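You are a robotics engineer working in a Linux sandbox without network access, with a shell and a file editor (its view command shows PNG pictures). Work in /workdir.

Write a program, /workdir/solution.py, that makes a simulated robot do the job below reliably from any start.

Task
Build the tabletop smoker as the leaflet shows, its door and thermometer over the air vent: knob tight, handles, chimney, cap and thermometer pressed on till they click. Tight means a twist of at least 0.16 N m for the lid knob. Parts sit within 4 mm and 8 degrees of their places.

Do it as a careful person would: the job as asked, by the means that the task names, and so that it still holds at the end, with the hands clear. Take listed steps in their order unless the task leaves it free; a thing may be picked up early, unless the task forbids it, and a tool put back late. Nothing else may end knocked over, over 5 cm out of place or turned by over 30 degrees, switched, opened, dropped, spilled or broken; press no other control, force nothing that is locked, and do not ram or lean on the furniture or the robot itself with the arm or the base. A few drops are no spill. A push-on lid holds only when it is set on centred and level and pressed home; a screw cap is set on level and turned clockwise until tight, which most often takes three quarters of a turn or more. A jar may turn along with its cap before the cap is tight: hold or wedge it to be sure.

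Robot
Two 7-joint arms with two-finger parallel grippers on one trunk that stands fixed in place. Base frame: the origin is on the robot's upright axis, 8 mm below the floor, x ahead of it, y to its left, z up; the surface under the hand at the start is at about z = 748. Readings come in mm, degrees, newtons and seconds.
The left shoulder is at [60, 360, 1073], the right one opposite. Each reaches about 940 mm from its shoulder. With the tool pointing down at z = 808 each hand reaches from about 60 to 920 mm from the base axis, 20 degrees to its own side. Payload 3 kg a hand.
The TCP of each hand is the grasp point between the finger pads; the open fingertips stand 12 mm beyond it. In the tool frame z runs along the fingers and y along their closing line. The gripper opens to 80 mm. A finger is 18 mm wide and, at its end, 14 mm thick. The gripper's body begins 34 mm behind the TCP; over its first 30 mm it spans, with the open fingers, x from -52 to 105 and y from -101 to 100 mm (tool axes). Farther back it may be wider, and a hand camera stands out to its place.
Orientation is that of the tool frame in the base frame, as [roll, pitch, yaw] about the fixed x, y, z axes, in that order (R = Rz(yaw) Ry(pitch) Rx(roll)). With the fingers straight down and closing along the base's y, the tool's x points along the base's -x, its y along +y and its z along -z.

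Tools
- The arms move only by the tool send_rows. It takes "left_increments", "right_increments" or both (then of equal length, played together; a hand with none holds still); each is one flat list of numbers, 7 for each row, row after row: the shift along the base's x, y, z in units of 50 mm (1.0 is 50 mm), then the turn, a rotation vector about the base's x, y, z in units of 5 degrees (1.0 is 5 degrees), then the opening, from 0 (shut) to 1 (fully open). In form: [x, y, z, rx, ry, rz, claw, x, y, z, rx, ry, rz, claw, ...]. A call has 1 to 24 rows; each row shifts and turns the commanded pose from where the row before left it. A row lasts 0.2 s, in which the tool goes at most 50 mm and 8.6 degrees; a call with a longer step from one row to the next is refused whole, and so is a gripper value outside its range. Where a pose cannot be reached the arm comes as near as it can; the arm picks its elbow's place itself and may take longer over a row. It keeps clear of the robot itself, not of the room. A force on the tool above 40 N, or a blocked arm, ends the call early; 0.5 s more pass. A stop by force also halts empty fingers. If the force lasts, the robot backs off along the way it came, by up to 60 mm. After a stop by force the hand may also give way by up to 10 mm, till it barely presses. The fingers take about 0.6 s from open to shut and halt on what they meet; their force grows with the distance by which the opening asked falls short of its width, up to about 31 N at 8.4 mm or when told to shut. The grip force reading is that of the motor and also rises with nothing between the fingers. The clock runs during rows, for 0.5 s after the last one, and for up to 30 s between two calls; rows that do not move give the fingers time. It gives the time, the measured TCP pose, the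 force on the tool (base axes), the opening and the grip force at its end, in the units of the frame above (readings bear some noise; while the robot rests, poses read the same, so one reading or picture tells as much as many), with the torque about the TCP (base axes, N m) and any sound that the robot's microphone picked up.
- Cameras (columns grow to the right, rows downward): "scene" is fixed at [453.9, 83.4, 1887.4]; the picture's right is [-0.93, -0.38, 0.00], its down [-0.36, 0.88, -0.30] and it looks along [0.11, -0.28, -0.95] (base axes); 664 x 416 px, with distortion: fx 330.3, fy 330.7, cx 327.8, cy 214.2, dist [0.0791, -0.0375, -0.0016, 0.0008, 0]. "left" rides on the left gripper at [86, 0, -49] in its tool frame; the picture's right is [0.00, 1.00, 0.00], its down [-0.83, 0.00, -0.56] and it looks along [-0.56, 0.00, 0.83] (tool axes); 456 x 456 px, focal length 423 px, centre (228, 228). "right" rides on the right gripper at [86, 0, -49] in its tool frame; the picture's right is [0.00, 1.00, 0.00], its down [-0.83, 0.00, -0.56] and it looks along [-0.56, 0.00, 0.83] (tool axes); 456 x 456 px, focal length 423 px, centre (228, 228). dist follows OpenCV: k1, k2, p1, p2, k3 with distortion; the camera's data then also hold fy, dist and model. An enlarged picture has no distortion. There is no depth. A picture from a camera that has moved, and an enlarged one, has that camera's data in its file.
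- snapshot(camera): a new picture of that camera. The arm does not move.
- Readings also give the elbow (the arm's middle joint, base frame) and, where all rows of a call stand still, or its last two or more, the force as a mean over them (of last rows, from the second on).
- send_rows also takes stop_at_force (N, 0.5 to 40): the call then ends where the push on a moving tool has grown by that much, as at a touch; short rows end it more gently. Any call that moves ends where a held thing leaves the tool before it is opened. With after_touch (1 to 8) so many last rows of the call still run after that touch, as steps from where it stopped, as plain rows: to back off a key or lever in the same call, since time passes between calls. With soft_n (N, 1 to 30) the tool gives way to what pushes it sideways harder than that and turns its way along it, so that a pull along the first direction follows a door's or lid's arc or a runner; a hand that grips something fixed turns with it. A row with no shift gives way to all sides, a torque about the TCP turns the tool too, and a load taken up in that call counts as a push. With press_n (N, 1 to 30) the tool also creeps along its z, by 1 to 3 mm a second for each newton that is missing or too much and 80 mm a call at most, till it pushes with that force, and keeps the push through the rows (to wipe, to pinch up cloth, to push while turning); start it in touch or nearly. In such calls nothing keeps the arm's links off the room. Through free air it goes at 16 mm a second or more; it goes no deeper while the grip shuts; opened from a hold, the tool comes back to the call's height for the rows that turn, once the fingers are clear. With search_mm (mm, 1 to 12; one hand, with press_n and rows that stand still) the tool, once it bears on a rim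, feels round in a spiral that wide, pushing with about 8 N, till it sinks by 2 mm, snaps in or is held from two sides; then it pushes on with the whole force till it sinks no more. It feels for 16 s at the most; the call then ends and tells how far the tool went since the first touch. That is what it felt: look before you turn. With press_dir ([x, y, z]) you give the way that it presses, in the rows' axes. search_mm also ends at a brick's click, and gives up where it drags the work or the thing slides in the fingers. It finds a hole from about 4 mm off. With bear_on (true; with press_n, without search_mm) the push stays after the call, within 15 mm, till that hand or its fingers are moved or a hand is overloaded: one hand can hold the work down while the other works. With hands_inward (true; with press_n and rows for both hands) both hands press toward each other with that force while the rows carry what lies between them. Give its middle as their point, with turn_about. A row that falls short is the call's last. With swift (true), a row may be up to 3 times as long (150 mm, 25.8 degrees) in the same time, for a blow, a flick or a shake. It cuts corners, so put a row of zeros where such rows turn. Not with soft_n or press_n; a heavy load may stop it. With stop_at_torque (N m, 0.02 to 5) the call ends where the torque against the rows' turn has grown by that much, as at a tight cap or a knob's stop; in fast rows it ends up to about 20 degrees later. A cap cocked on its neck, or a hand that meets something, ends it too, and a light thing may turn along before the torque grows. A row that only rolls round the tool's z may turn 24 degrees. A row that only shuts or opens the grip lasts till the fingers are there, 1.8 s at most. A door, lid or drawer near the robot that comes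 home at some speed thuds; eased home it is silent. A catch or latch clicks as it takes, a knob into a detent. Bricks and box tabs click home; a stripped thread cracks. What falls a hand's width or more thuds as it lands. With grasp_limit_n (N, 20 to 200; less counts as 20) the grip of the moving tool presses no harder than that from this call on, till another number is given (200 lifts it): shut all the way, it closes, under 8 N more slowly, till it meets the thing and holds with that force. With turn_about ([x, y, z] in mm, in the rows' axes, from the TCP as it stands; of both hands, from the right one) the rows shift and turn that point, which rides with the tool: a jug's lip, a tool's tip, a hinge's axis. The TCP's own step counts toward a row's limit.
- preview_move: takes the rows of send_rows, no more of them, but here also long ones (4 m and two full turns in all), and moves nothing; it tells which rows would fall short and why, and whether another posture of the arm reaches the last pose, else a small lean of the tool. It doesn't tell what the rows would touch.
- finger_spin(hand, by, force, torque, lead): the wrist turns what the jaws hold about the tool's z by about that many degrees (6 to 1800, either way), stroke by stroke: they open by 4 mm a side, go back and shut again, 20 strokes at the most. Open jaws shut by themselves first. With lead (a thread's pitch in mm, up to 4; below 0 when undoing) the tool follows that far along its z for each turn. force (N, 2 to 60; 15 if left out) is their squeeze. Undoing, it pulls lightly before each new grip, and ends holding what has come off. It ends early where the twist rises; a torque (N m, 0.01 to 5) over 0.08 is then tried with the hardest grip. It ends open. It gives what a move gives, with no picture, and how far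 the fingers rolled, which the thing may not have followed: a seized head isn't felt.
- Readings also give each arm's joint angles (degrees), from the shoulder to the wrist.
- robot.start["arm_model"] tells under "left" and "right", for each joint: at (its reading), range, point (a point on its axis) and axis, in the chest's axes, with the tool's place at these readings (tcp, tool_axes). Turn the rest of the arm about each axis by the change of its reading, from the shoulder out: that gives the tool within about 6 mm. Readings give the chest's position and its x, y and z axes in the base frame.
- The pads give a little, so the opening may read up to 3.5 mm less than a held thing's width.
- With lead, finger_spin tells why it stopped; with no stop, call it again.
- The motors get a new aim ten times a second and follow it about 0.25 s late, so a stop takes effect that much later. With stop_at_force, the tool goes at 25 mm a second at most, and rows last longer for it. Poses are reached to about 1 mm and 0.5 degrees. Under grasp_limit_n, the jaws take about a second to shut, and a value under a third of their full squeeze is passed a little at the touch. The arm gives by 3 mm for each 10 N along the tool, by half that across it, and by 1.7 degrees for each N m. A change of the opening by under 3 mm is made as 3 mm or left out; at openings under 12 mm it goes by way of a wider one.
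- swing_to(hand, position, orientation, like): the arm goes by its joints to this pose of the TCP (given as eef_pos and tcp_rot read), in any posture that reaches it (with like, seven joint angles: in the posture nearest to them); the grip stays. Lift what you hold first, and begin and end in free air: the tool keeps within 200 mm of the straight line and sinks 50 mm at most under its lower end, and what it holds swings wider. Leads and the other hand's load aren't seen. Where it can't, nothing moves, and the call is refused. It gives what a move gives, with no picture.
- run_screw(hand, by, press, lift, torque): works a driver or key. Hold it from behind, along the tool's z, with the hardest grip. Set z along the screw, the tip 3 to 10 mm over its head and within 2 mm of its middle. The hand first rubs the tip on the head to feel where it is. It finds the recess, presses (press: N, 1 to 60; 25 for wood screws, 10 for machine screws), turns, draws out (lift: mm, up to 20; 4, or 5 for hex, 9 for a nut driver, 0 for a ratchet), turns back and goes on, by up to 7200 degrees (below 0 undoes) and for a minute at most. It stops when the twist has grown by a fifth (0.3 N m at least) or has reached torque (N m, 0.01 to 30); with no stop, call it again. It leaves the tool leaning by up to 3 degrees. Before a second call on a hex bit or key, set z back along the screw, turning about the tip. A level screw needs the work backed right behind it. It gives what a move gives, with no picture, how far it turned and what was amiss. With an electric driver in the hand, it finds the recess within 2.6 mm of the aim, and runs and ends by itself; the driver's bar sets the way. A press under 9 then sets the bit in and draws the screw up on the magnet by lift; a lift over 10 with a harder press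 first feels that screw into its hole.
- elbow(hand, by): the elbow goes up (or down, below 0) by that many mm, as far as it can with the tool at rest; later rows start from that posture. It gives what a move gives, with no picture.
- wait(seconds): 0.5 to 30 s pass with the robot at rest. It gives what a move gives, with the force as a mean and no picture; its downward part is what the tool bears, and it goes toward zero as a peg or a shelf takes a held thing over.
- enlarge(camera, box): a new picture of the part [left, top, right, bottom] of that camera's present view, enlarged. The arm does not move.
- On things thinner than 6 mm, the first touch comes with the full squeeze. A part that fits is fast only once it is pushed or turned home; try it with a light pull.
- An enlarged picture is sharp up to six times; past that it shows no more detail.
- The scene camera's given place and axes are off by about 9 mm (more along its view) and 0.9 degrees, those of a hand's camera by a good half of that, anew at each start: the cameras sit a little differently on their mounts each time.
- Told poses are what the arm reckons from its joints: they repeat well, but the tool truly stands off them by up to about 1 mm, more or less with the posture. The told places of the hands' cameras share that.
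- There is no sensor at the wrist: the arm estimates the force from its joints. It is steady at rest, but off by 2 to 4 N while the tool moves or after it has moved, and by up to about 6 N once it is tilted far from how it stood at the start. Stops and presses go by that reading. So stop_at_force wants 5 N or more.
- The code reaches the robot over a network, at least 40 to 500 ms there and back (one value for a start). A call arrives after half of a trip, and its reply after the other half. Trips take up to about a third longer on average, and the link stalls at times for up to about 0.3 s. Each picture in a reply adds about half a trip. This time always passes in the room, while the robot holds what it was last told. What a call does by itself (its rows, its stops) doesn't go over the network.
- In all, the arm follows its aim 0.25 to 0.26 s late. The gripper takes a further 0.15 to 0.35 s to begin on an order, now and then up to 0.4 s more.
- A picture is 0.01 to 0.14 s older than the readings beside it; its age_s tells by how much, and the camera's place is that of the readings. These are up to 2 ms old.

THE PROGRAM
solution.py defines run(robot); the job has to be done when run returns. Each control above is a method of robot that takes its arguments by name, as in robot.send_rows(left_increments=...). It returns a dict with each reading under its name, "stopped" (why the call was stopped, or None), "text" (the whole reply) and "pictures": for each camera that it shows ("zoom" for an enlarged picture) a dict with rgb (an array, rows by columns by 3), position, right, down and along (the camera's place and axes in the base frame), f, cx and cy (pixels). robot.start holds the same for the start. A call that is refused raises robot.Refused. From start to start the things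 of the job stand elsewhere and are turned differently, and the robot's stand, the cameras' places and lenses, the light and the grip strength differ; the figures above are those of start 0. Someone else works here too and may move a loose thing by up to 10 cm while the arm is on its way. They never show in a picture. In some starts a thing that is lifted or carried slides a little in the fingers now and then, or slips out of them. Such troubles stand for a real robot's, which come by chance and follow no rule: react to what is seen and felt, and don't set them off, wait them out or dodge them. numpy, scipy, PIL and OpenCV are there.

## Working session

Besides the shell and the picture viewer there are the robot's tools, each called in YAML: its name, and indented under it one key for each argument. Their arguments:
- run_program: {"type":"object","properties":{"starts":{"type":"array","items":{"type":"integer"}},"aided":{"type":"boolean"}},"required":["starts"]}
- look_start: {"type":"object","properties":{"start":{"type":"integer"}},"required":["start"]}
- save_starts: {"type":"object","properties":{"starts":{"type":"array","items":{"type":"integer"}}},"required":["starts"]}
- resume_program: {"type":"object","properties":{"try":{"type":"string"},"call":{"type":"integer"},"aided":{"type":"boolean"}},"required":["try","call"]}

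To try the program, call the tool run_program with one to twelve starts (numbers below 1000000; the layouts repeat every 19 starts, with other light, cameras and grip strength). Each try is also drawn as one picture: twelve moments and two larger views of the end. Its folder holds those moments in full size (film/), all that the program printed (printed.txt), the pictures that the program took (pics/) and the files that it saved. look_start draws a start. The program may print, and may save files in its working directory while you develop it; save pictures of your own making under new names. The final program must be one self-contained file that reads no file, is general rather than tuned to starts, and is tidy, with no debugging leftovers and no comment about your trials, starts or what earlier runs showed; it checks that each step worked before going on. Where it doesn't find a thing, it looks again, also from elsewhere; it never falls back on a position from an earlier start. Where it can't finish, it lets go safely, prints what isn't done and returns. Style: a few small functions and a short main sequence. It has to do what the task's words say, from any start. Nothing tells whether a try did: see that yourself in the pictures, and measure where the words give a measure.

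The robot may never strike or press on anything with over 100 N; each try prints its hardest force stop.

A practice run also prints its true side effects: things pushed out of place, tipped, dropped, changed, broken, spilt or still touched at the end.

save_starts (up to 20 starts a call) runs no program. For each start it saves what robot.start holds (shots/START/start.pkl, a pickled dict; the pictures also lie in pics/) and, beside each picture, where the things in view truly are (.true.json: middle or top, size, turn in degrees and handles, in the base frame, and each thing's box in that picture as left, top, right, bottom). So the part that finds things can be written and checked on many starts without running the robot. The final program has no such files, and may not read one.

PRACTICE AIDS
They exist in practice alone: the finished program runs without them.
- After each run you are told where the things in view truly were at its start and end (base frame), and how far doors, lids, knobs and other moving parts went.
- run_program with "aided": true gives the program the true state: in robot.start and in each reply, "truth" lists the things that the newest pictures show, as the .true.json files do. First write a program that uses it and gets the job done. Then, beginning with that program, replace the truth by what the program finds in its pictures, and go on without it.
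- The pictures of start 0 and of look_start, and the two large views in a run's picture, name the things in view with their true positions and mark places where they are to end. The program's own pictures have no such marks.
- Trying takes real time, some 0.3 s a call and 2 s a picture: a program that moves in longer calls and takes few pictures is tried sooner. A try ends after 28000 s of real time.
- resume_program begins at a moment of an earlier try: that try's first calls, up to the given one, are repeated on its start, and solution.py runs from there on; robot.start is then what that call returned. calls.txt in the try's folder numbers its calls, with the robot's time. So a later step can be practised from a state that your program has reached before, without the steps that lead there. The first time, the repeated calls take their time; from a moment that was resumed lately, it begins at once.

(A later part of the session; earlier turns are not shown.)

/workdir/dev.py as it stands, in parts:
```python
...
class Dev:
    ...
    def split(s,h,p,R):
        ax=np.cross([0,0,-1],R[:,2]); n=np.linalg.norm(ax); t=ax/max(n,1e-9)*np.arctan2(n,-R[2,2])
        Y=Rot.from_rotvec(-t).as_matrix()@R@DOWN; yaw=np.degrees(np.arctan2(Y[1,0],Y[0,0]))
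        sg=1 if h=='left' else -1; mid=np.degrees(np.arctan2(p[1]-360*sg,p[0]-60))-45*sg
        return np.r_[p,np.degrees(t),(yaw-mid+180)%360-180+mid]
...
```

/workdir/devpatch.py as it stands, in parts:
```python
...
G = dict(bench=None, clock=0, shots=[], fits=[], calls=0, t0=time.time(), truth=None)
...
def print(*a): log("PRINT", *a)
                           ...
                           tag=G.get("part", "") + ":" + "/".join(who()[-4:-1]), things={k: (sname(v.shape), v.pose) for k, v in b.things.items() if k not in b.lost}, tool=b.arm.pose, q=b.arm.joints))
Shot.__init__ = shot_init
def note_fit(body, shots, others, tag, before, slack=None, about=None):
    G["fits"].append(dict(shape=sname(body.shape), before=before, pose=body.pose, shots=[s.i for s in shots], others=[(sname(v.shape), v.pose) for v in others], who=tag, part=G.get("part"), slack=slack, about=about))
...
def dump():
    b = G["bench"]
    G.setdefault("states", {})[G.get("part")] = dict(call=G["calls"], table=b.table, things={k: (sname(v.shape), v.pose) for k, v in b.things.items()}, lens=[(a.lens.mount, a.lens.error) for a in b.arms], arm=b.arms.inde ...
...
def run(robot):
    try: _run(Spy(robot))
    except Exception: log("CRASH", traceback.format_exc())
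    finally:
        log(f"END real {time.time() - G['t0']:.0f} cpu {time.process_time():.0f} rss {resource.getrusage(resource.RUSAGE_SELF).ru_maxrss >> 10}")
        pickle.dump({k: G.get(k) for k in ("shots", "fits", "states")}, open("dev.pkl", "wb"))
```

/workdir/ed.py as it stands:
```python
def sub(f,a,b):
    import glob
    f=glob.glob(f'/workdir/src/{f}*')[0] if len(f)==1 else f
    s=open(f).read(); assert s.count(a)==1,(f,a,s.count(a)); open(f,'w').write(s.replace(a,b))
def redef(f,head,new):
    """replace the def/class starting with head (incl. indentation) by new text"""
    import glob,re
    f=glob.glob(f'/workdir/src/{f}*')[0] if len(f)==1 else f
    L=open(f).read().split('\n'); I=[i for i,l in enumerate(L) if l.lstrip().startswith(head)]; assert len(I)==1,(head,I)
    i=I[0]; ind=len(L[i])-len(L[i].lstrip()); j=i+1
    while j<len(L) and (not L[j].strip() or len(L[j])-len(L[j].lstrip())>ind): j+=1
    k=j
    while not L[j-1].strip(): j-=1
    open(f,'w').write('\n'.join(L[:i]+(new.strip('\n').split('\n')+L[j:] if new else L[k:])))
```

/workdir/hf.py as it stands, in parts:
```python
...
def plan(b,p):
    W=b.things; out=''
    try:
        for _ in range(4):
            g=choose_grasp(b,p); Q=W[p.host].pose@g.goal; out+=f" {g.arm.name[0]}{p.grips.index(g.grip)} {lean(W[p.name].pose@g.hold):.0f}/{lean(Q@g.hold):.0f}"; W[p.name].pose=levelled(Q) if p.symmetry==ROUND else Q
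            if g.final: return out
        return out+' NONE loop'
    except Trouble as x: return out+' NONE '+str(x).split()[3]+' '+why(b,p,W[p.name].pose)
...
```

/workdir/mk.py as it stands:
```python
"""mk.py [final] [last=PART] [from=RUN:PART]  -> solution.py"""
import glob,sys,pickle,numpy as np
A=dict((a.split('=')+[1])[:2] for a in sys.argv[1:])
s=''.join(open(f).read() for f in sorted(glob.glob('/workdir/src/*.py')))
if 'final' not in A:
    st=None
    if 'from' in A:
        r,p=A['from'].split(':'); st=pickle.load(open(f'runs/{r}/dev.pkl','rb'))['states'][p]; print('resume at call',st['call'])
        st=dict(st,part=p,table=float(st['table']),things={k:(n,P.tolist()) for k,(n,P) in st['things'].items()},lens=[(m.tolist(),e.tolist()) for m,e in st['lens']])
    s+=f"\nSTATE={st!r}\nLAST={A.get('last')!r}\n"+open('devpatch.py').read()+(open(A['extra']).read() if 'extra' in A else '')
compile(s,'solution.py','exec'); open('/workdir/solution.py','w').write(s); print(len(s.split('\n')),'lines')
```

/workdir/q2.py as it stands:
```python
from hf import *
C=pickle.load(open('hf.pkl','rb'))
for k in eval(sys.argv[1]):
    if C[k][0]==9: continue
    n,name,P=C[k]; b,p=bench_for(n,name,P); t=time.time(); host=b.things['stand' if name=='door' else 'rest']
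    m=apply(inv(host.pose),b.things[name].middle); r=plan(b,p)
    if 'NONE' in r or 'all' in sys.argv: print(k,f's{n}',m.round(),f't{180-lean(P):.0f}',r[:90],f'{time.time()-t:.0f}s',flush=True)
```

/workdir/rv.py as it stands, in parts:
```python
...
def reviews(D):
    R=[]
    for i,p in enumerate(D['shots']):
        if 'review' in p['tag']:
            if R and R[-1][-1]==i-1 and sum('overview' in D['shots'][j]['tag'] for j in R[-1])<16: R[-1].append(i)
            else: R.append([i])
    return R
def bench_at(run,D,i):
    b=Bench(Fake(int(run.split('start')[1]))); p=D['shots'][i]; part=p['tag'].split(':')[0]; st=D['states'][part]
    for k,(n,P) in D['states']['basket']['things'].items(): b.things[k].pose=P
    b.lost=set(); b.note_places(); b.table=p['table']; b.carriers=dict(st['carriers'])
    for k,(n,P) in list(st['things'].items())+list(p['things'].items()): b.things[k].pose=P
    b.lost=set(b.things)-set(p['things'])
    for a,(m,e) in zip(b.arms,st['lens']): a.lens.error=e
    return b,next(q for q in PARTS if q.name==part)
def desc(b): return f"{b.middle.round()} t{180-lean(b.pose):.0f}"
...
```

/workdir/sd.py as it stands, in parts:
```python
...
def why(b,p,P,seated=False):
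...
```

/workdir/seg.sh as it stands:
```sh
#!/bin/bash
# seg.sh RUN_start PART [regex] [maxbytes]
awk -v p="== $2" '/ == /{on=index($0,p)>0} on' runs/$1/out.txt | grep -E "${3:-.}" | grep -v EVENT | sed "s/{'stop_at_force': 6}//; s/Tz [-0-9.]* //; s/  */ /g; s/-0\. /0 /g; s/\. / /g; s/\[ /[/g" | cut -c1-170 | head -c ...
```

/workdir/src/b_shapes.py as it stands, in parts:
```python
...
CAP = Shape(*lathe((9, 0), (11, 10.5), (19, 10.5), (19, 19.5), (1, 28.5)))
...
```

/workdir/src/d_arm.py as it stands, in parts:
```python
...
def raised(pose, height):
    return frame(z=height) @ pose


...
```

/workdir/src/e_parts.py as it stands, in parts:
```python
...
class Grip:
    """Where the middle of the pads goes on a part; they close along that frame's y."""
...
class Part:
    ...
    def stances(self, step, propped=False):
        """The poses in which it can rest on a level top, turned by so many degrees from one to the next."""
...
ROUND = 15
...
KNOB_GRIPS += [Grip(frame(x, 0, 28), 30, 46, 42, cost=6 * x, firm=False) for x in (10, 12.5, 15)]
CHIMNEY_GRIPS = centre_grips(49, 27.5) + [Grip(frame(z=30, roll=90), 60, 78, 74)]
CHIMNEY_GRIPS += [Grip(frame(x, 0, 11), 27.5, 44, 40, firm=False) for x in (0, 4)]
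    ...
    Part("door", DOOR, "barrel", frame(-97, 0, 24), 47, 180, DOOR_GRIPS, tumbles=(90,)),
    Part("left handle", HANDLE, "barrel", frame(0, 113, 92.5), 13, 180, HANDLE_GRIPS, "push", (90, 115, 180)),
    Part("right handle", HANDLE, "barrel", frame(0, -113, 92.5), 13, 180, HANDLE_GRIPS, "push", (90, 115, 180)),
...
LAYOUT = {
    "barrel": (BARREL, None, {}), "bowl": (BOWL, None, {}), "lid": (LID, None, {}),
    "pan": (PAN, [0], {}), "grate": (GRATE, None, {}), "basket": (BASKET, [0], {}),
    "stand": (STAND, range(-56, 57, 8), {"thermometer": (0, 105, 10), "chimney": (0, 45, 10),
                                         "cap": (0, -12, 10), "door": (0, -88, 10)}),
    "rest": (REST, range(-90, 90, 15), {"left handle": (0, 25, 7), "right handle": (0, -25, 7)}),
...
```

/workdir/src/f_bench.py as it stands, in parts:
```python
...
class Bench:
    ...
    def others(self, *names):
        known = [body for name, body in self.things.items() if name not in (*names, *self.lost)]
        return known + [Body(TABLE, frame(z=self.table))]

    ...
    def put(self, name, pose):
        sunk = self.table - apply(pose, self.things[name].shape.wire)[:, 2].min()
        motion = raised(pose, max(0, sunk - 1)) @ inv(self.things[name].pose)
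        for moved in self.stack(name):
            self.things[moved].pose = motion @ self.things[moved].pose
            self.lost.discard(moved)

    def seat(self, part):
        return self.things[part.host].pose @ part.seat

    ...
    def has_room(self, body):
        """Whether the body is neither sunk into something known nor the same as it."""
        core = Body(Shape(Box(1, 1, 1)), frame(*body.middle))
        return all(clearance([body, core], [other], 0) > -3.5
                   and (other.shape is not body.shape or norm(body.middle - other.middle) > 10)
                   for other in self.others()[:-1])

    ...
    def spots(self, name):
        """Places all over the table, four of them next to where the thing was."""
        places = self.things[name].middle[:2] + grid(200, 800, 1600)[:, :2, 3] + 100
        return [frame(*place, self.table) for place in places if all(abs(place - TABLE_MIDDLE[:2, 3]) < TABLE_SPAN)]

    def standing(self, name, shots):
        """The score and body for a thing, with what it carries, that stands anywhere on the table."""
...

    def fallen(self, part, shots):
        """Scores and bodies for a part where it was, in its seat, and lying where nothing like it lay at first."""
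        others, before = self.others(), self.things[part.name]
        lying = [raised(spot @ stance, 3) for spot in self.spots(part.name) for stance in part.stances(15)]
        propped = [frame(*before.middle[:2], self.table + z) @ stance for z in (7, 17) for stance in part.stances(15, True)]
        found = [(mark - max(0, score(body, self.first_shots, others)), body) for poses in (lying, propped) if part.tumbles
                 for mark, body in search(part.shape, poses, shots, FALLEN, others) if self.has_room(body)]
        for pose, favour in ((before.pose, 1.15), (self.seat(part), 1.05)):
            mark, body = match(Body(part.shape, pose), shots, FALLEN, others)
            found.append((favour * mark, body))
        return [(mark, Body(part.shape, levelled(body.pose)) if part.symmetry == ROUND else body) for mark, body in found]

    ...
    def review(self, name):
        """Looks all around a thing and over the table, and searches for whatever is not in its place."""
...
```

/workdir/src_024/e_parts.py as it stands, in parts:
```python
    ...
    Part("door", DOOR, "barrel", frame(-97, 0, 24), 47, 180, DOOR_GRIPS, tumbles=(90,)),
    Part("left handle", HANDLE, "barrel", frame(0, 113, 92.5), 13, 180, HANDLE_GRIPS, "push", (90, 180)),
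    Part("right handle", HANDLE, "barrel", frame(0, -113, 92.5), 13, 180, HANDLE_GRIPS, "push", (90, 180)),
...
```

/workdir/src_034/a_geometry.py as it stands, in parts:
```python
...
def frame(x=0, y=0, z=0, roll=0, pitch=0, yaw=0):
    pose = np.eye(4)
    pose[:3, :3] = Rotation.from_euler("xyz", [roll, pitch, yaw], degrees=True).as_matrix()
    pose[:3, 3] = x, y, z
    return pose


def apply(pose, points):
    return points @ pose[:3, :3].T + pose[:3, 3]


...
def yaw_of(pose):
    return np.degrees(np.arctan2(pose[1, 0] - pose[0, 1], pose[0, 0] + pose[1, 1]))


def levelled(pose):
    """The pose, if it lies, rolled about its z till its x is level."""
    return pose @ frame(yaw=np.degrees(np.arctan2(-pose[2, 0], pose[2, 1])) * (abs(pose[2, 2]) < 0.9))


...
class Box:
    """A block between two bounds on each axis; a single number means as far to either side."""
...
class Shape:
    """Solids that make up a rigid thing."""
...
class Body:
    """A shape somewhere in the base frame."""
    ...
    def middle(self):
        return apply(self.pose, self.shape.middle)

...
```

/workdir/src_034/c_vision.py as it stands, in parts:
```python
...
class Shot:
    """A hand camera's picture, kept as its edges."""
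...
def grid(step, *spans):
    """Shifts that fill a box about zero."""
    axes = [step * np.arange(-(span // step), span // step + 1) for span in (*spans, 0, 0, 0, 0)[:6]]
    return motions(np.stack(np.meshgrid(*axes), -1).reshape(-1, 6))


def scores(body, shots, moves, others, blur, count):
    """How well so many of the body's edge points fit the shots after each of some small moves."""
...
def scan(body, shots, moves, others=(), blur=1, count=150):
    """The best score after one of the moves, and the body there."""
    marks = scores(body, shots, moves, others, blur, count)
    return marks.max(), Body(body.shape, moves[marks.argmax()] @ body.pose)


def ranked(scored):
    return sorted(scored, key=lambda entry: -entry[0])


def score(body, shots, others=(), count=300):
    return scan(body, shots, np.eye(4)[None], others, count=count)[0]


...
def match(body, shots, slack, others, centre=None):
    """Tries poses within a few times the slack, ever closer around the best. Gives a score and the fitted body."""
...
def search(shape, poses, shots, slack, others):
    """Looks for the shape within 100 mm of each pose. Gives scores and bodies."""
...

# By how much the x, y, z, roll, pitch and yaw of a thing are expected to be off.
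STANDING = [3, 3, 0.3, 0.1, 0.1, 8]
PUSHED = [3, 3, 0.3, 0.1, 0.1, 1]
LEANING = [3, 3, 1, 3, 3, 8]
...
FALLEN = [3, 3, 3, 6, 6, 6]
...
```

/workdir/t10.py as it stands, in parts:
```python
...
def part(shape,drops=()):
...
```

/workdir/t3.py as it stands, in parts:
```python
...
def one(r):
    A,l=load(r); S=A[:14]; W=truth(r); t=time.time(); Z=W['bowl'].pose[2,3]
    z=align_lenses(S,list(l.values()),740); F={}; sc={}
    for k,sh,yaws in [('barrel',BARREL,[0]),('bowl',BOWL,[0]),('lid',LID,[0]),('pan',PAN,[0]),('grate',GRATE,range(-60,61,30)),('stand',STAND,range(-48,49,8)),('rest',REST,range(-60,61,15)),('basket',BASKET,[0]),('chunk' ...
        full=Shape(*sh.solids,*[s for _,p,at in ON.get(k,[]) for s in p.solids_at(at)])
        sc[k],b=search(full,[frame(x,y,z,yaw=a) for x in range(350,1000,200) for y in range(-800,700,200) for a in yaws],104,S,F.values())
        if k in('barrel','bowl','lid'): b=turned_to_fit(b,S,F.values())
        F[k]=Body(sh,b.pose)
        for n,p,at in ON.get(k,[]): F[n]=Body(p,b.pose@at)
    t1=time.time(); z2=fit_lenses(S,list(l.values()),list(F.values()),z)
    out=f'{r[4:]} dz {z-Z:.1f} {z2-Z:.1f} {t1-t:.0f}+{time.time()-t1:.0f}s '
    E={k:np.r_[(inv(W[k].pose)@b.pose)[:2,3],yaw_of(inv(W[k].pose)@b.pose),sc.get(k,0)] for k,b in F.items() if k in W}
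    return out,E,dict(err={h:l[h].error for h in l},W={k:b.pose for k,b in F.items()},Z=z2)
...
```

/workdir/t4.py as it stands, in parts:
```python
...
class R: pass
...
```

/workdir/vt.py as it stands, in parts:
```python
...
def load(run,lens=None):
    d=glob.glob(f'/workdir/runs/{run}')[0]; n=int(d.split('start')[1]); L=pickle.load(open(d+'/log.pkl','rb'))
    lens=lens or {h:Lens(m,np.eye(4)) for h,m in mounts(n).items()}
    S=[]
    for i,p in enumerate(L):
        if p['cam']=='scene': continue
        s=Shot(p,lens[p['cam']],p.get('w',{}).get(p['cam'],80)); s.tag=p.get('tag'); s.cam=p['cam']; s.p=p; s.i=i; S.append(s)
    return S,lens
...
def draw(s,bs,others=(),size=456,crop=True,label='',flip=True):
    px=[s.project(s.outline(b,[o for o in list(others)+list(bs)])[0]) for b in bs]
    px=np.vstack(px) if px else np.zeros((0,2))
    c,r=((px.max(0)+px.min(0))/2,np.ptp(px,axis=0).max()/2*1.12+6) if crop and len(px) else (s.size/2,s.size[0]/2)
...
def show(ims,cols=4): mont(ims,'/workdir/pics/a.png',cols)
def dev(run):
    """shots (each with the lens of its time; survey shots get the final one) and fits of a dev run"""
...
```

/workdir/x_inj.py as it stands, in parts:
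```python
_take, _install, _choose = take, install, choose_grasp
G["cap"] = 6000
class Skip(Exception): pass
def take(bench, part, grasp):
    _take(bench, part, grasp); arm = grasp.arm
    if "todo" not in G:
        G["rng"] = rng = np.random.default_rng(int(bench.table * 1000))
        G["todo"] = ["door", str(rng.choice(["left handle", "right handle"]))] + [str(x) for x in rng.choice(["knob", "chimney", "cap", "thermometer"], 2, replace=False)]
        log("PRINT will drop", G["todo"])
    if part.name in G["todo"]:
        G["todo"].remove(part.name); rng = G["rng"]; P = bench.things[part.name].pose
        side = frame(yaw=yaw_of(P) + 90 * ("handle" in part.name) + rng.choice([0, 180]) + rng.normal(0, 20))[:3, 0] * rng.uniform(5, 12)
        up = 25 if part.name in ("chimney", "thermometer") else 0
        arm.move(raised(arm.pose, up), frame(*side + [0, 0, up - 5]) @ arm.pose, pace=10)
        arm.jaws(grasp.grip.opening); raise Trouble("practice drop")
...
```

```bash
cd /workdir && ./seg.sh 030_start2033 "left handle" "choose" 300; ./seg.sh 029_start1007 "left handle" "choose" 300; for r in 033_start116 030_start40 026_start21; do ./seg.sh $r knob "choose" 200; done; export OMP_NUM_THREADS=1 OPENBLAS_NUM_THREADS=1; grep -c . sd.out; grep -c NONE sd.out; (timeout 560 python3 q2.py "range(40)" 2>&1 | head -c 1500)
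```

```text
700|332 choose_grasp right grip 1 tilt 18 lean 18/18 final False seated True j3 43.8
941|445 choose_grasp left grip 6 tilt 0 lean 5/0 final True seated True j3 28.5
803|381 choose_grasp right grip 1 tilt 42 lean 42/42 direct True j3 28.6
1038|593 choose_grasp right grip 0 tilt -48 lean 48/48 final True seated True j3 27.4
1161|583 choose_grasp right grip 0 tilt -48 lean 48/48 final True seated True j3 19.0
906|497 choose_grasp right grip 0 tilt -48 lean 48/48 direct True j3 28.2
59
11
23 s0 [-38. -87.  14.] t103  NONE bring H:pan=14 OKr5=2 OKr8=2 64s
```

```bash
cd /workdir && python3 - <<'E'
from ed import *
sub('devpatch.py','''Shot.__init__ = shot_init
''','''    with open("rgb.tmp", "ab") as f: pickle.dump(G["shots"][-1].pop("rgb"), f)
Shot.__init__ = shot_init
''')
sub('devpatch.py','''        pickle.dump({k: G.get(k)''','''        with open("rgb.tmp", "rb") as f:
            for p in G["shots"]: p["rgb"] = pickle.load(f)
        open("rgb.tmp", "w").close()
        pickle.dump({k: G.get(k)''')
sub('x_inj.py','''+ [str(x) for x in rng.choice(["knob", "chimney", "cap", "thermometer"], 2, replace=False)]''','''+ ["cap"]''')
sub('x_inj.py','G["cap"] = 6000','G["cap"] = 4200')
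E
rm -rf src_035; cp -r src src_035; python3 mk.py extra=x_inj.py
```

```text
1721 lines
```

run_program:
  starts: [141,146,147,148,149,150]

```text
start 141: the program ran to its end; ended at 2915 s after 1396 calls; force stops 0; side effects: none; picture: runs/035_start141/film.png
truly, at the start (base frame, mm): fire bowl middle [704.0, -257.0, 795.0], turned -111.0 degrees; charcoal basket middle [624.0, -52.0, 766.0], turned -133.0 degrees; hickory chunk middle [508.0, -137.0, 763.0], turned 173.0 degrees; smoker barrel middle [923.0, -143.0, 811.0], turned -116.0 degrees; fire door middle [409.0, -390.0, 789.0], turned -126.0 degrees; water pan middle [360.0, -656.0, 777.0], turned -172.0 degrees; cooking grate middle [723.0, 152.0, 758.0], turned -103.0 degrees; smoker lid middle [600.0, -465.0, 780.0], turned -106.0 degrees; side handle middle [617.0, -668.0, 768.0], turned -139.0 degrees; side handle middle [579.0, -701.0, 768.0], turned -139.0 degrees; lid knob middle [435.0, -503.0, 762.0], turned -164.0 degrees; chimney middle [488.0, -283.0, 785.0], turned -126.0 degrees; chimney cap middle [454.0, -330.0, 769.0], turned -126.0 degrees; lid thermometer middle [524.0, -235.0, 781.0], turned -126.0 degrees; parts stand middle [461.0, -320.0, 768.0], turned -126.0 degrees
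truly, at the end (base frame, mm): fire bowl middle [704.0, -256.0, 795.0], turned -111.0 degrees; smoker barrel middle [695.0, -252.0, 899.0], turned -111.0 degrees; fire door middle [609.0, -220.0, 891.0], turned 69.0 degrees; smoker lid middle [699.0, -254.0, 992.0], turned -111.0 degrees; side handle middle [740.0, -149.0, 942.0], turned -111.0 degrees; lid knob middle [699.0, -254.0, 1030.0], turned -138.0 degrees; chimney middle [741.0, -271.0, 1043.0], turned -142.0 degrees; chimney cap middle [741.0, -271.0, 1078.0], turned 170.0 degrees; lid thermometer middle [656.0, -238.0, 1011.0], turned -112.0 degrees

start 146: the program ran to its end; ended at 2598 s after 1281 calls; force stops 0; side effects: none; picture: runs/035_start146/film.png
truly, at the start (base frame, mm): fire bowl middle [682.0, -268.0, 785.0], turned -90.0 degrees; charcoal basket middle [634.0, -89.0, 757.0], turned -81.0 degrees; hickory chunk middle [509.0, -93.0, 754.0], turned -107.0 degrees; smoker barrel middle [865.0, -109.0, 802.0], turned -101.0 degrees; fire door middle [379.0, -416.0, 780.0], turned -121.0 degrees; water pan middle [359.0, -692.0, 768.0], turned -103.0 degrees; cooking grate middle [668.0, 134.0, 749.0], turned -103.0 degrees; smoker lid middle [578.0, -492.0, 771.0], turned -113.0 degrees; side handle middle [548.0, -634.0, 758.0], turned -83.0 degrees; side handle middle [554.0, -684.0, 758.0], turned -83.0 degrees; lid knob middle [570.0, -755.0, 753.0], turned 70.0 degrees; chimney middle [449.0, -303.0, 776.0], turned -121.0 degrees; chimney cap middle [419.0, -352.0, 760.0], turned -121.0 degrees; lid thermometer middle [480.0, -252.0, 772.0], turned -121.0 degrees; parts stand middle [426.0, -342.0, 759.0], turned -121.0 degrees; handle rest middle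 [551.0, -659.0, 746.0], turned -83.0 degrees
truly, at the end (base frame, mm): fire bowl middle [683.0, -268.0, 785.0], turned -90.0 degrees; smoker barrel middle [674.0, -267.0, 890.0], turned -90.0 degrees; fire door middle [583.0, -268.0, 882.0], turned -89.0 degrees; smoker lid middle [680.0, -268.0, 983.0], turned -91.0 degrees; side handle middle [679.0, -154.0, 932.0], turned -88.0 degrees; lid knob middle [680.0, -268.0, 1021.0], turned 178.0 degrees; chimney middle [725.0, -268.0, 1034.0], turned -120.0 degrees; chimney cap middle [725.0, -268.0, 1068.0], turned -54.0 degrees; lid thermometer middle [635.0, -267.0, 1002.0], turned -89.0 degrees

start 147: the program ran to its end; ended at 3435 s after 1659 calls; force stops 0; side effects: none; picture: runs/035_start147/film.png
truly, at the start (base frame, mm): fire bowl middle [682.0, -287.0, 788.0], turned -118.0 degrees; charcoal basket middle [688.0, -65.0, 759.0], turned -129.0 degrees; hickory chunk middle [553.0, -140.0, 756.0], turned -91.0 degrees; smoker barrel middle [899.0, -136.0, 804.0], turned -94.0 degrees; cooking grate middle [732.0, 122.0, 751.0], turned -108.0 degrees; smoker lid middle [589.0, -493.0, 773.0], turned -113.0 degrees; side handle middle [580.0, -693.0, 761.0], turned -117.0 degrees; side handle middle [557.0, -738.0, 761.0], turned -117.0 degrees; lid knob middle [466.0, -701.0, 755.0], turned 28.0 degrees; chimney middle [470.0, -276.0, 778.0], turned -118.0 degrees; chimney cap middle [443.0, -326.0, 762.0], turned -118.0 degrees; lid thermometer middle [498.0, -223.0, 774.0], turned -118.0 degrees; parts stand middle [448.0, -316.0, 761.0], turned -118.0 degrees; handle rest middle [569.0, -716.0, 748.0], turned -117.0 degrees
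truly, at the end (base frame, mm): fire bowl middle [683.0, -287.0, 788.0], turned -118.0 degrees; smoker barrel middle [677.0, -282.0, 892.0], turned -117.0 degrees; fire door middle [596.0, -240.0, 884.0], turned 63.0 degrees; smoker lid middle [681.0, -284.0, 985.0], turned -119.0 degrees; side handle middle [734.0, -185.0, 935.0], turned -118.0 degrees; side handle middle [630.0, -385.0, 935.0], turned -117.0 degrees; lid knob middle [681.0, -284.0, 1023.0], turned 81.0 degrees; chimney middle [721.0, -306.0, 1036.0], turned -134.0 degrees; chimney cap middle [721.0, -306.0, 1070.0], turned -58.0 degrees; lid thermometer middle [641.0, -262.0, 1004.0], turned -88.0 degrees

start 148: the program ran to its end; ended at 2842 s after 1377 calls; force stops 0; side effects: none; picture: runs/035_start148/film.png
truly, at the start (base frame, mm): fire bowl middle [789.0, -62.0, 783.0], turned -113.0 degrees; charcoal basket middle [704.0, 130.0, 754.0], turned -93.0 degrees; hickory chunk middle [597.0, 52.0, 751.0], turned -142.0 degrees; smoker barrel middle [899.0, 168.0, 799.0], turned -113.0 degrees; fire door middle [516.0, -207.0, 777.0], turned -115.0 degrees; water pan middle [491.0, -366.0, 765.0], turned -159.0 degrees; cooking grate middle [821.0, 336.0, 746.0], turned -101.0 degrees; smoker lid middle [716.0, -275.0, 768.0], turned -113.0 degrees; side handle middle [718.0, -437.0, 756.0], turned -112.0 degrees; side handle middle [699.0, -484.0, 756.0], turned -112.0 degrees; chimney middle [574.0, -87.0, 773.0], turned -115.0 degrees; chimney cap middle [550.0, -139.0, 757.0], turned -115.0 degrees; lid thermometer middle [600.0, -33.0, 769.0], turned -115.0 degrees; parts stand middle [555.0, -128.0, 756.0], turned -115.0 degrees; handle rest middle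 [709.0, -461.0, 743.0], turned -112.0 degrees
truly, at the end (base frame, mm): fire bowl middle [789.0, -62.0, 783.0], turned -113.0 degrees; smoker barrel middle [781.0, -59.0, 887.0], turned -113.0 degrees; fire door middle [698.0, -24.0, 879.0], turned 67.0 degrees; smoker lid middle [786.0, -62.0, 980.0], turned -113.0 degrees; side handle middle [831.0, 43.0, 930.0], turned -115.0 degrees; side handle middle [742.0, -165.0, 930.0], turned -113.0 degrees; lid knob middle [786.0, -62.0, 1019.0], turned 133.0 degrees; chimney middle [828.0, -80.0, 1032.0], turned -173.0 degrees; chimney cap middle [828.0, -80.0, 1066.0], turned 175.0 degrees; lid thermometer middle [744.0, -44.0, 999.0], turned -99.0 degrees
solution.py:1661: RuntimeWarning: invalid value encountered in arcsin
  traced("choose_grasp", lambda g, b, p: f"{g.arm.name} grip {p.grips.index(g.grip) if g.grip in p.grips else -1} tilt {-np.degrees(np.arcsin(g.hold[2, 0])):.0f} lean {lean(b.things[p.name].pose @ g.hold):.0f}/{lean(b.things[p.host].pose @ g.goal @ g.hold):.0f} final {g.final} seated {g.seated} j3 {g.arm.joints[2]}")

start 149: the program ran to its end; ended at 2290 s after 1148 calls; force stops 0; side effects: none; picture: runs/035_start149/film.png
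truly, at the start (base frame, mm): fire bowl middle [738.0, 48.0, 794.0], turned -81.0 degrees; charcoal basket middle [569.0, 216.0, 766.0], turned -66.0 degrees; hickory chunk middle [487.0, 135.0, 763.0], turned 52.0 degrees; smoker barrel middle [840.0, 236.0, 811.0], turned -59.0 degrees; fire door middle [579.0, -201.0, 789.0], turned -81.0 degrees; water pan middle [643.0, -409.0, 777.0], turned 64.0 degrees; cooking grate middle [535.0, 406.0, 758.0], turned -71.0 degrees; smoker lid middle [789.0, -172.0, 780.0], turned -81.0 degrees; side handle middle [829.0, -350.0, 767.0], turned -56.0 degrees; side handle middle [857.0, -392.0, 767.0], turned -56.0 degrees; lid knob middle [900.0, -300.0, 762.0], turned -120.0 degrees; chimney middle [561.0, -70.0, 785.0], turned -81.0 degrees; chimney cap middle [569.0, -127.0, 769.0], turned -81.0 degrees; lid thermometer middle [553.0, -10.0, 781.0], turned -81.0 degrees; parts stand middle [567.0, -115.0, 768.0], turned -81.0 degrees; handle rest middle [843.0, -371.0, 755.0], turned -56.0 degrees
truly, at the end (base frame, mm): fire bowl middle [739.0, 48.0, 794.0], turned -81.0 degrees; smoker barrel middle [730.0, 45.0, 899.0], turned -82.0 degrees; fire door middle [639.0, 32.0, 891.0], turned 98.0 degrees; smoker lid middle [735.0, 45.0, 992.0], turned -82.0 degrees; side handle middle [719.0, 158.0, 941.0], turned -83.0 degrees; side handle middle [751.0, -66.0, 941.0], turned -82.0 degrees; lid knob middle [945.0, -110.0, 762.0], turned 135.0 degrees; chimney middle [780.0, 51.0, 1043.0], turned -112.0 degrees; chimney cap middle [780.0, 51.0, 1077.0], turned 45.0 degrees; lid thermometer middle [690.0, 39.0, 1011.0], turned -82.0 degrees; hopper middle [485.0, 606.0, 782.0], turned -81.0 degrees

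start 150: the program ran to its end; ended at 3699 s after 1690 calls; force stops 0; side effects: none; picture: runs/035_start150/film.png
truly, at the start (base frame, mm): fire bowl middle [766.0, 57.0, 792.0], turned -71.0 degrees; charcoal basket middle [519.0, 151.0, 763.0], turned -76.0 degrees; hickory chunk middle [503.0, 31.0, 760.0], turned -69.0 degrees; smoker barrel middle [678.0, 277.0, 808.0], turned -76.0 degrees; fire door middle [613.0, -208.0, 786.0], turned -80.0 degrees; water pan middle [667.0, -487.0, 774.0], turned -68.0 degrees; cooking grate middle [493.0, 366.0, 755.0], turned -66.0 degrees; smoker lid middle [749.0, -195.0, 777.0], turned -48.0 degrees; side handle middle [918.0, -347.0, 765.0], turned -90.0 degrees; side handle middle [917.0, -397.0, 765.0], turned -90.0 degrees; lid knob middle [840.0, -461.0, 759.0], turned -37.0 degrees; chimney middle [592.0, -77.0, 782.0], turned -80.0 degrees; chimney cap middle [601.0, -133.0, 766.0], turned -80.0 degrees; lid thermometer middle [582.0, -17.0, 778.0], turned -80.0 degrees; skin spout middle [570.0, 578.0, 792.0], turned 92.0 degrees; parts stand middle [599.0, -121.0, 765.0], turned -80.0 degrees
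truly, at the end (base frame, mm): fire bowl middle [766.0, 57.0, 792.0], turned -71.0 degrees; smoker barrel middle [758.0, 56.0, 896.0], turned -71.0 degrees; fire door middle [672.0, 26.0, 888.0], turned 109.0 degrees; smoker lid middle [762.0, 59.0, 989.0], turned -69.0 degrees; side handle middle [912.0, -371.0, 756.0], turned -62.0 degrees; side handle middle [800.0, -49.0, 939.0], turned -70.0 degrees; lid knob middle [762.0, 59.0, 1027.0], turned -45.0 degrees; chimney middle [804.0, 74.0, 1040.0], turned -71.0 degrees; chimney cap middle [575.0, -115.0, 771.0], turned -74.0 degrees; lid thermometer middle [719.0, 42.0, 1008.0], turned 153.0 degrees; hopper middle [425.0, 561.0, 779.0], turned -76.0 degrees; skin spout middle [570.0, 578.0, 792.0], turned 92.0 degrees; cone screen middle [542.0, 695.0, 793.0], turned 77.0 degrees
```

```bash
cd /workdir; cat > br.sh <<'E'
#!/bin/bash
for d in runs/$1*; do echo "## $d"; [ -f $d/out.txt ] && grep -a "PRINT\|FOUND\|END\|CRASH" $d/out.txt | sed -e 's/review FOUND/F/' -e 's/PRINT//' -e 's/  */ /g' -e 's/the [a-z ]* had to be set down for another grasp/RELAY/' -e 's/the [a-z]* hand was stopped.*left the tool.*/SLIP/' -e 's/|[0-9]*//' -e 's/\.[0-9]\?\([] ]\)/\1/g' | grep -av "will drop" | cut -c1-70 | tr '\n' ';' | head -c ${2:-1300}; echo; done
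E
chmod +x br.sh; ./br.sh 035; grep -a -c "leant\|short by" runs/035*/out.txt | cut -c10-
```

```text
## runs/035_start141
448 door: practice drop;556 F door [ 378 -365 754 ] tilt 98;656 door: RELAY;775 F door [625 -50 749 ] tilt 87;1055 right handle: practice drop;1169 F right handle [ 520 -743 762] tilt 180;1268 right handle: RELAY;1387 F right handle [625 -49 754] tilt 93;1483 right handle: RELAY;1600 F right handle [625 -50 754] tilt 93;2579 cap: practice drop;2694 F cap [ 448 -326 769] tilt 1;2910 The smoker is built.;2915 END real 3944 cpu 700 rss 549;
## runs/035_start146
418 door: practice drop;539 F door [ 400 -428 754] tilt 115;629 door: RELAY;748 F door [587 19 739 ] tilt 87;1016 right handle: practice drop;1128 F right handle [ 559 -733 743] tilt 88;1565 knob: the knob is not where it was expected;1678 F knob [ 577 -771 748] tilt 66;2266 cap: practice drop;2379 F cap [ 414 -342 758] tilt 1;2592 The smoker is built.;2598 END real 3531 cpu 541 rss 518;
## runs/035_start147
428 door: practice drop;534 F door [ 380 -382 755] tilt 112;628 door: RELAY;746 F door [689 -64 742] tilt 86;1028 right handle: practice drop;1140 F right handle [ 462 -736 755 ] tilt 179;1236 right handle: RELAY;1354 F right handle [691 -64 746] tilt 94;1442 right handle: RELAY;1557 F right handle [693 -63 746] tilt 93;1630 right handle: the right handle is not where it was expected;1746 F right handle [746 -55 746] tilt 91;1838 right handle: RELAY;1954 F right handle [689 -64 746] tilt 93;2045 right handle: RELAY;2160 F right handle [689 -63 746] tilt 92;3114 cap: practice drop;3226 F cap [ 434 -325 761] tilt 1;3430 The smoker is built.;3435 END real 4789 cpu 1047 rss 557;
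## runs/035_start148
236 chunk: the chunk is not where it was expected;353 F chunk [663 7 751] tilt 0;598 door: practice drop;718 F door [ 492 -193 749] tilt 114;798 door: RELAY;918 F door [596 51 736] tilt 85;1218 right handle: practice drop;1334 F right handle [ 691 -467 752 ] tilt 114;1433 right handle: RELAY;1549 F right handle [596 51 740] tilt 91;2524 cap: practice drop;2639 F cap [ 556 -143 755] tilt 1;2836 The smoker is built.;2842 END real 3788 cpu 630 rss 522;
## runs/035_start149
418 door: practice drop;530 F door [ 578 -204 770 ] tilt 90;716 left handle: practice drop;832 F left handle [ 830 -356 780] tilt 3;1306 lid: SLIP;1420 F lid [ 785 -172 779] tilt 0;1568 knob: SLIP;1685 F knob [ 945 -109 762] tilt 179;1685 knob: no hand can take the knob where it is;1812 F knob [ 945 -110 763] tilt 178;1812 SKIP no hand can take the knob where it is;1961 cap: practice drop;2077 F cap [ 561 -124 767] tilt 3;2284 The smoker is built.;2290 END real 2883 cpu 594 rss 540;
## runs/035_start150
426 door: practice drop;545 F door [ 590 -207 760] tilt 115;642 door: RELAY;769 F door [517 151 745] tilt 86;963 left handle: practice drop;1084 F left handle [ 909 -367 759] tilt 103;1084 left handle: no hand can take the left handle where it is;1214 F left handle [ 909 -367 759] tilt 100;1214 SKIP no hand can take the left handle where it is;2124 cap: practice drop;2244 F cap [ 575 -112 765] tilt 39;2303 cap: the cap is not where it was expected;2430 F cap [ 574 -115 764] tilt 27;2502 cap: the cap is not where it was expected;2625 F cap [ 573 -115 767] tilt 32;2680 cap: the cap is not where it was expected;2802 F cap [ 574 -115 765] tilt 28;2874 cap: something is in the way of the left hand;2998 F cap [ 574 -116 766] tilt 29;3058 cap: the cap is not where it was expected;3184 F cap [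 574 -116 765] tilt 26;3239 cap: the cap is not where it was expected;3360 F cap [ 574 -116 765] tilt 27;3416 cap: the cap is not where it was expected;3537 F cap [ 574 -116 764] tilt 26;3597 cap: the cap is not where it was expected;3597 SKIP the cap could not be fitted;3690 The smoker is built.;3699 END real 4572 cpu 988 rss 520;
start141/out.txt:0
start146/out.txt:0
start147/out.txt:0
start148/out.txt:0
start149/out.txt:0
start150/out.txt:0
```

```bash
cd /workdir && export OMP_NUM_THREADS=1 OPENBLAS_NUM_THREADS=1; cat > q6.py <<'E'
from rv import *
import sd
ims=[]
def view(run,k,r,js=(0,1),plan=True):
    S,D=dev(run); R=[x for x in reviews(D) if D['shots'][x[0]]['tag'].startswith(k)][r]; b,p=bench_at(run,D,R[0]); P=b.things[k].pose
    for j in js: ims.append(draw(S[R[j]],[b.things[k],Body(Shape(*(Box(.1,.1,.1,at=frame(x,y,x*y/300)) for x in(-25,25) for y in (-25,25))),frame(*b.things[k].middle))],size=300,label=f"{run[9:]} {k} {R[j]}"))
    print(run,k,desc(b.things[k]),sd.why(b,p,P) if plan else '')
view('035_start150','cap',1,(0,1,2,3),False); view('035_start150','left handle',1); view('035_start149','knob',1)
for r in (1,2): view('035_start141','right handle',r,(),False)
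for r in (1,2,4,5): view('035_start147','right handle',r,(),False)
show(ims,4)
E
python3 q6.py 2>&1 | head -c 2000
```

```text
035_start150 cap [ 575. -112.  765.] t39 
035_start150 left handle [ 910. -368.  760.] t103 F:rest=89 F:andle=44
035_start149 knob [ 945. -109.  763.] t179 
035_start141 right handle [624. -51. 759.] t115 
035_start141 right handle [624. -51. 754.] t90 
035_start147 right handle [690. -64. 752.] t115 
035_start147 right handle [690. -64. 746.] t90 
035_start147 right handle [690. -64. 746.] t90 
035_start147 right handle [690. -64. 746.] t90 
```

View /workdir/pics/a.png

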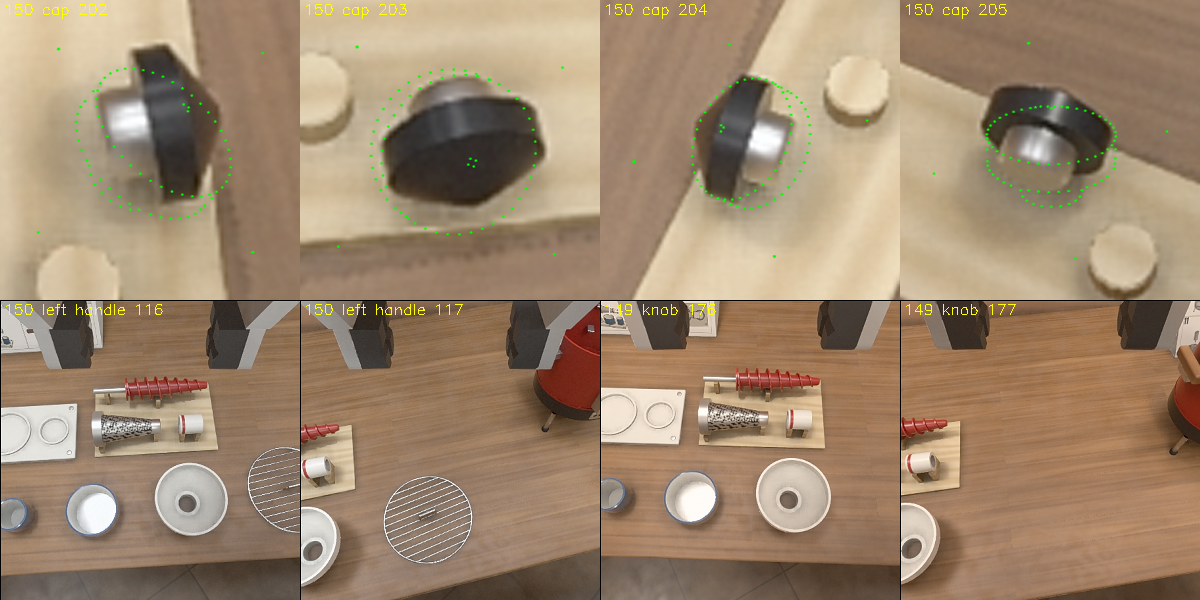

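```bash
cd /workdir && export OMP_NUM_THREADS=1 OPENBLAS_NUM_THREADS=1; cat > q7.py <<'E'
from rv import *
run='035_start150'; S,D=dev(run); R=[x for x in reviews(D) if D['shots'][x[0]]['tag'].startswith('cap')][0]
b,p=bench_at(run,D,R[0]); shots=[S[i] for i in R]; b.carriers.pop('cap',None); b.lost.add('cap'); old=b.first_shots=[S[i] for i in range(16)]; o=b.others()
T=ranked([match(Body(CAP,frame(575,-115,b.table+10)@st),shots,FALLEN,o) for st in p.stances(30) if abs(st[2,2])<.1])[:3]
for m,x in T: print(round(m,2),round(score(x,old,o),2),desc(x),round(yaw_of(x.pose)),b.has_room(x),[round(scores(x,s,np.eye(4)[None],(),3,90)[0],2) for s in (shots,shots[:4])])
before=b.things['cap']; print(before.middle)
P=[frame(*before.middle[:2], b.table + z) @ st for z in (7, 17) for st in p.stances(15, True)]
for sh in (shots,shots[:4]):
    print([(round(m,2),desc(x)) for m,x in ranked(search(CAP,P,sh,FALLEN,o))[:5]])
E
python3 q7.py 2>&1 | sed 's/np.float64//g' | head -c 2000
```

```text
0.4 0.04 [ 574. -115.  771.] t90 -74 True [(0.28), (0.28)]
0.4 0.04 [ 574. -115.  771.] t90 -74 True [(0.28), (0.28)]
0.25 0.0 [ 574. -115.  770.] t68 -42 True [(0.28), (0.25)]
[ 600.4  -132.6   765.75]
[((0.32), '[ 576. -114.  762.] t24'), ((0.32), '[ 575. -112.  761.] t22'), ((0.32), '[ 576. -112.  761.] t23'), ((0.22), '[590. -77. 751.] t173'), ((0.21), '[ 600. -228.  758.] t33')]
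[((0.28), '[ 575. -112.  761.] t23'), ((0.27), '[ 575. -112.  762.] t23'), ((0.27), '[ 575. -112.  761.] t23'), ((0.2), '[591. -79. 751.] t169'), ((0.2), '[589. -78. 751.] t168')]
```

```bash
cd /workdir && export OMP_NUM_THREADS=1 OPENBLAS_NUM_THREADS=1; python3 - <<'E'
from ed import *
s=open('src/e_parts.py').read(); assert s.count('(90, 115, 180)')==2; open('src/e_parts.py','w').write(s.replace('(90, 115, 180)','(90, 180)'))
sub('e','''CHIMNEY_GRIPS = centre''','''KNOB_GRIPS += [Grip(frame(x, 0, 4), 16, 32, 28, cost=30 + 4 * x, firm=False) for x in (0, 5)]
CHIMNEY_GRIPS = centre''')
sub('c','''

# By how much the x, y, z, roll''','''

def turned_every_way(body, turns, shots, others):
    """Scores and bodies for the same thing in about the same place, but in other attitudes."""
    bodies = (Body(body.shape, frame(*body.middle - apply(turn, body.shape.middle)) @ turn) for turn in turns)
    rough = ranked(scan(turned, shots, grid(2, 8, 8, 12), others, count=90) for turned in bodies)
    return [match(turned, shots, FALLEN, others) for _, turned in rough[:10]]


# By how much the x, y, z, roll''')
redef('f','def fallen','''
    def tumbled(self, part, shots):
        """Scores and bodies for a part that lies, or leans near its last place, where nothing like it was at first."""
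        def novel(scored):
            return [(mark - max(0, score(body, self.first_shots, others)), body) for mark, body in scored if self.has_room(body)]

        others, last, leaning = self.others(), self.things[part.name].middle[:2], list(part.stances(15, propped=True))
        lying = [raised(spot @ stance, 3) for spot in self.spots(part.name) for stance in part.stances(15)]
        propped = [frame(*last, self.table + height) @ stance for height in (7, 17) for stance in leaning]
        found = novel(entry for poses in (lying, propped) for entry in search(part.shape, poses, shots, FALLEN, others))
        return found + novel(entry for _, best in ranked(found)[:1] for entry in turned_every_way(best, leaning, shots, others))

    def fallen(self, part, shots):
        """Scores and bodies for a part where it was, in its seat, and wherever it may have tumbled."""
        found = self.tumbled(part, shots) if part.tumbles else []
        for pose, favour in ((self.things[part.name].pose, 1.15), (self.seat(part), 1.05)):
            mark, body = match(Body(part.shape, pose), shots, FALLEN, self.others())
            found.append((favour * mark, body))
        return [(mark, Body(part.shape, levelled(body.pose)) if part.symmetry == ROUND else body) for mark, body in found]
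''')
E
cat > q8.py <<'E'
"""replay first review(s) of parts: q8.py RUN:part:k ..."""
from rv import *
from hf import plan
for a in sys.argv[1:]:
    run,name,k=a.split(':'); S,D=dev(run); R=[x for x in reviews(D) if D['shots'][x[0]]['tag'].startswith(name)][int(k)]
    b,p=bench_at(run,D,R[0]); shots=[S[i] for i in R]; b.carriers.pop(p.name,None); b.lost.add(p.name); b.first_shots=[S[i] for i in range(16)]; t=time.time()
    f=ranked((b.standing(p.name,shots) if p.name in LAYOUT else [])+b.fallen(p,shots)); t1=time.time()
    alt=next(((m,x) for m,x in f if norm(x.middle-f[0][1].middle)>6 or x.pose[:3,2]@f[0][1].pose[:3,2]<.95),f[-1])
    b.put(p.name,f[0][1].pose); print(a,f'{f[0][0]:.2f}',desc(f[0][1]),f'| {alt[0]:.2f}',desc(alt[1]),plan(b,p)[:70],f'{t1-t:.0f}+{time.time()-t1:.0f}s',flush=True)
E
timeout 570 python3 q8.py 035_start150:cap:0 035_start149:knob:0 035_start141:right:0 035_start146:knob:0 2>&1 | head -c 2000
```

```text
035_start150:cap:0 0.21 [ 575. -112.  765.] t39 | 0.07 [423. 557. 756.] t8  l0 15/24 67+1s
035_start149:knob:0 0.34 [ 946. -109.  762.] t179 | 0.29 [ 946. -109.  751.] t174  NONE take  63+1s
035_start141:right:0 0.39 [ 520. -744.  762.] t180 | 0.37 [ 520. -744.  748.] t0  NONE bring OKr12=45 OKr7=22 H:rest=8 H:pan=3 H:andle=2 42+40s
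035_start146:knob:0 0.28 [ 577. -771.  748.] t66 | 0.26 [ 578. -774.  740.] t17  r0 24/42 53+1s
```

```bash
cd /workdir && export OMP_NUM_THREADS=1 OPENBLAS_NUM_THREADS=1; python3 - <<'E'
from ed import *
s=open('src/e_parts.py').read(); assert s.count('"push", (90, 180)')==2; open('src/e_parts.py','w').write(s.replace('"push", (90, 180)','"push", (90, 115, 180)'))
sub('e','''KNOB_GRIPS += [Grip(frame(x, 0, 4), 16, 32, 28, cost=30 + 4 * x, firm=False) for x in (0, 5)]
''','')
redef('f','def tumbled','''
    def tumbled(self, part, shots):
        """Scores and bodies for a part that lies, or leans near its last place, where nothing like it was at first."""
        def novel(scored):
            return [(mark - max(0, score(body, self.first_shots, others)), body) for mark, body in scored]

        others, last, leaning = self.others(), self.things[part.name].middle[:2], list(part.stances(15, propped=True))
        lying = [raised(spot @ stance, 3) for spot in self.spots(part.name) for stance in part.stances(15)]
        propped = [frame(*last, self.table + height) @ stance for height in (7, 17) for stance in leaning]
        found = novel(entry for poses in (lying, propped) for entry in search(part.shape, poses, shots, FALLEN, others))
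        found += novel(turned_every_way(ranked(found)[0][1], leaning, shots, others))
        return [(mark, body) for mark, body in found if self.has_room(body)]
''')
E
(python3 q8.py 035_start150:cap:0 035_start141:cap:0 035_start147:cap:0 033_start129:chim:0 025_start22:chim:0 030_start45:ther:0 034_start146:ther:0 034_start144:left:0 035_start149:left:0 035_start149:door:0 034_start141:chunk:0 035_start148:chunk:0 034_start144:knob:0 029_start1018:left:0 034_start142:door:2 > q8.out 2>&1 &) ; sleep 575; cat q8.out | head -c 2000
```

```text
035_start150:cap:0 0.36 [ 574. -115.  771.] t90 | 0.21 [ 575. -112.  765.] t39  l0 42/48 62+1s
035_start141:cap:0 0.62 [ 449. -326.  769.] t1 | 0.12 [ 744. -276. 1073.] t15  r0 1/0 65+1s
035_start147:cap:0 0.58 [ 435. -325.  762.] t1 | 0.07 [ 720. -312. 1066.] t14  r0 1/0 60+1s
033_start129:chim:0 0.66 [562.  12. 771.] t0 | 0.12 [562.  12. 771.] t180  l0 24/24 37+1s
025_start22:chim:0 0.64 [ 593. -117.  781.] t0 | 0.15 [ 896. -329.  746.] t108  l0 12/12 34+1s
030_start45:ther:0 0.61 [ 563. -141.  781.] t5 | 0.07 [ 687.  -81. 1003.] t1  r0 6/6 42+4s
034_start146:ther:0 0.54 [ 406. -175.  764.] t177 | 0.30 [ 408. -155.  726.] t57  l4 42/48 l0 42/48 45+73s
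034_start144:left:0 0.28 [858.  15. 752.] t0 | 0.20 [824.  52. 740.] t6  NONE take F:andle=28 H:lid=8 F:rest=8 50+1s
035_start149:left:0 0.38 [ 831. -356.  781.] t3 | 0.25 [ 830. -356.  795.] t176  r1 19/18 57+1s
```

```bash
cd /workdir && sleep 500; tail -n +9 q8.out | head -c 2000; pgrep -f q8.py
```

```text
035_start149:left:0 0.38 [ 831. -356.  781.] t3 | 0.25 [ 830. -356.  795.] t176  r1 19/18 57+1s
035_start149:door:0 0.55 [ 578. -204.  770.] t90 | 0.43 [ 595. -202.  770.] t91  l0 54/36 51+1s
034_start141:chunk:0 0.50 [ 559. -149.  764.] t92 | 0.50 [ 559. -149.  764.] t88  r1 45/0 r0 54/36 r0 0/0 35+42s
035_start148:chunk:0 0.61 [663.   7. 751.] t0 | 0.58 [663.   7. 753.] t179  r0 12/12 33+15s
034_start144:knob:0 0.62 [502. -47. 751.] t0 | 0.30 [501. -46. 762.] t166  l0 0/0 63+2s
029_start1018:left:0 0.41 [ 608. -746.  747.] t88 | 0.35 [ 606. -751.  738.] t4  r10 2/0 r6 48/42 52+37s
034_start142:door:2 0.46 [602. 109. 884.] t1 | 0.13 [567.  22. 781.] t175  r0 30/30 53+3s
```

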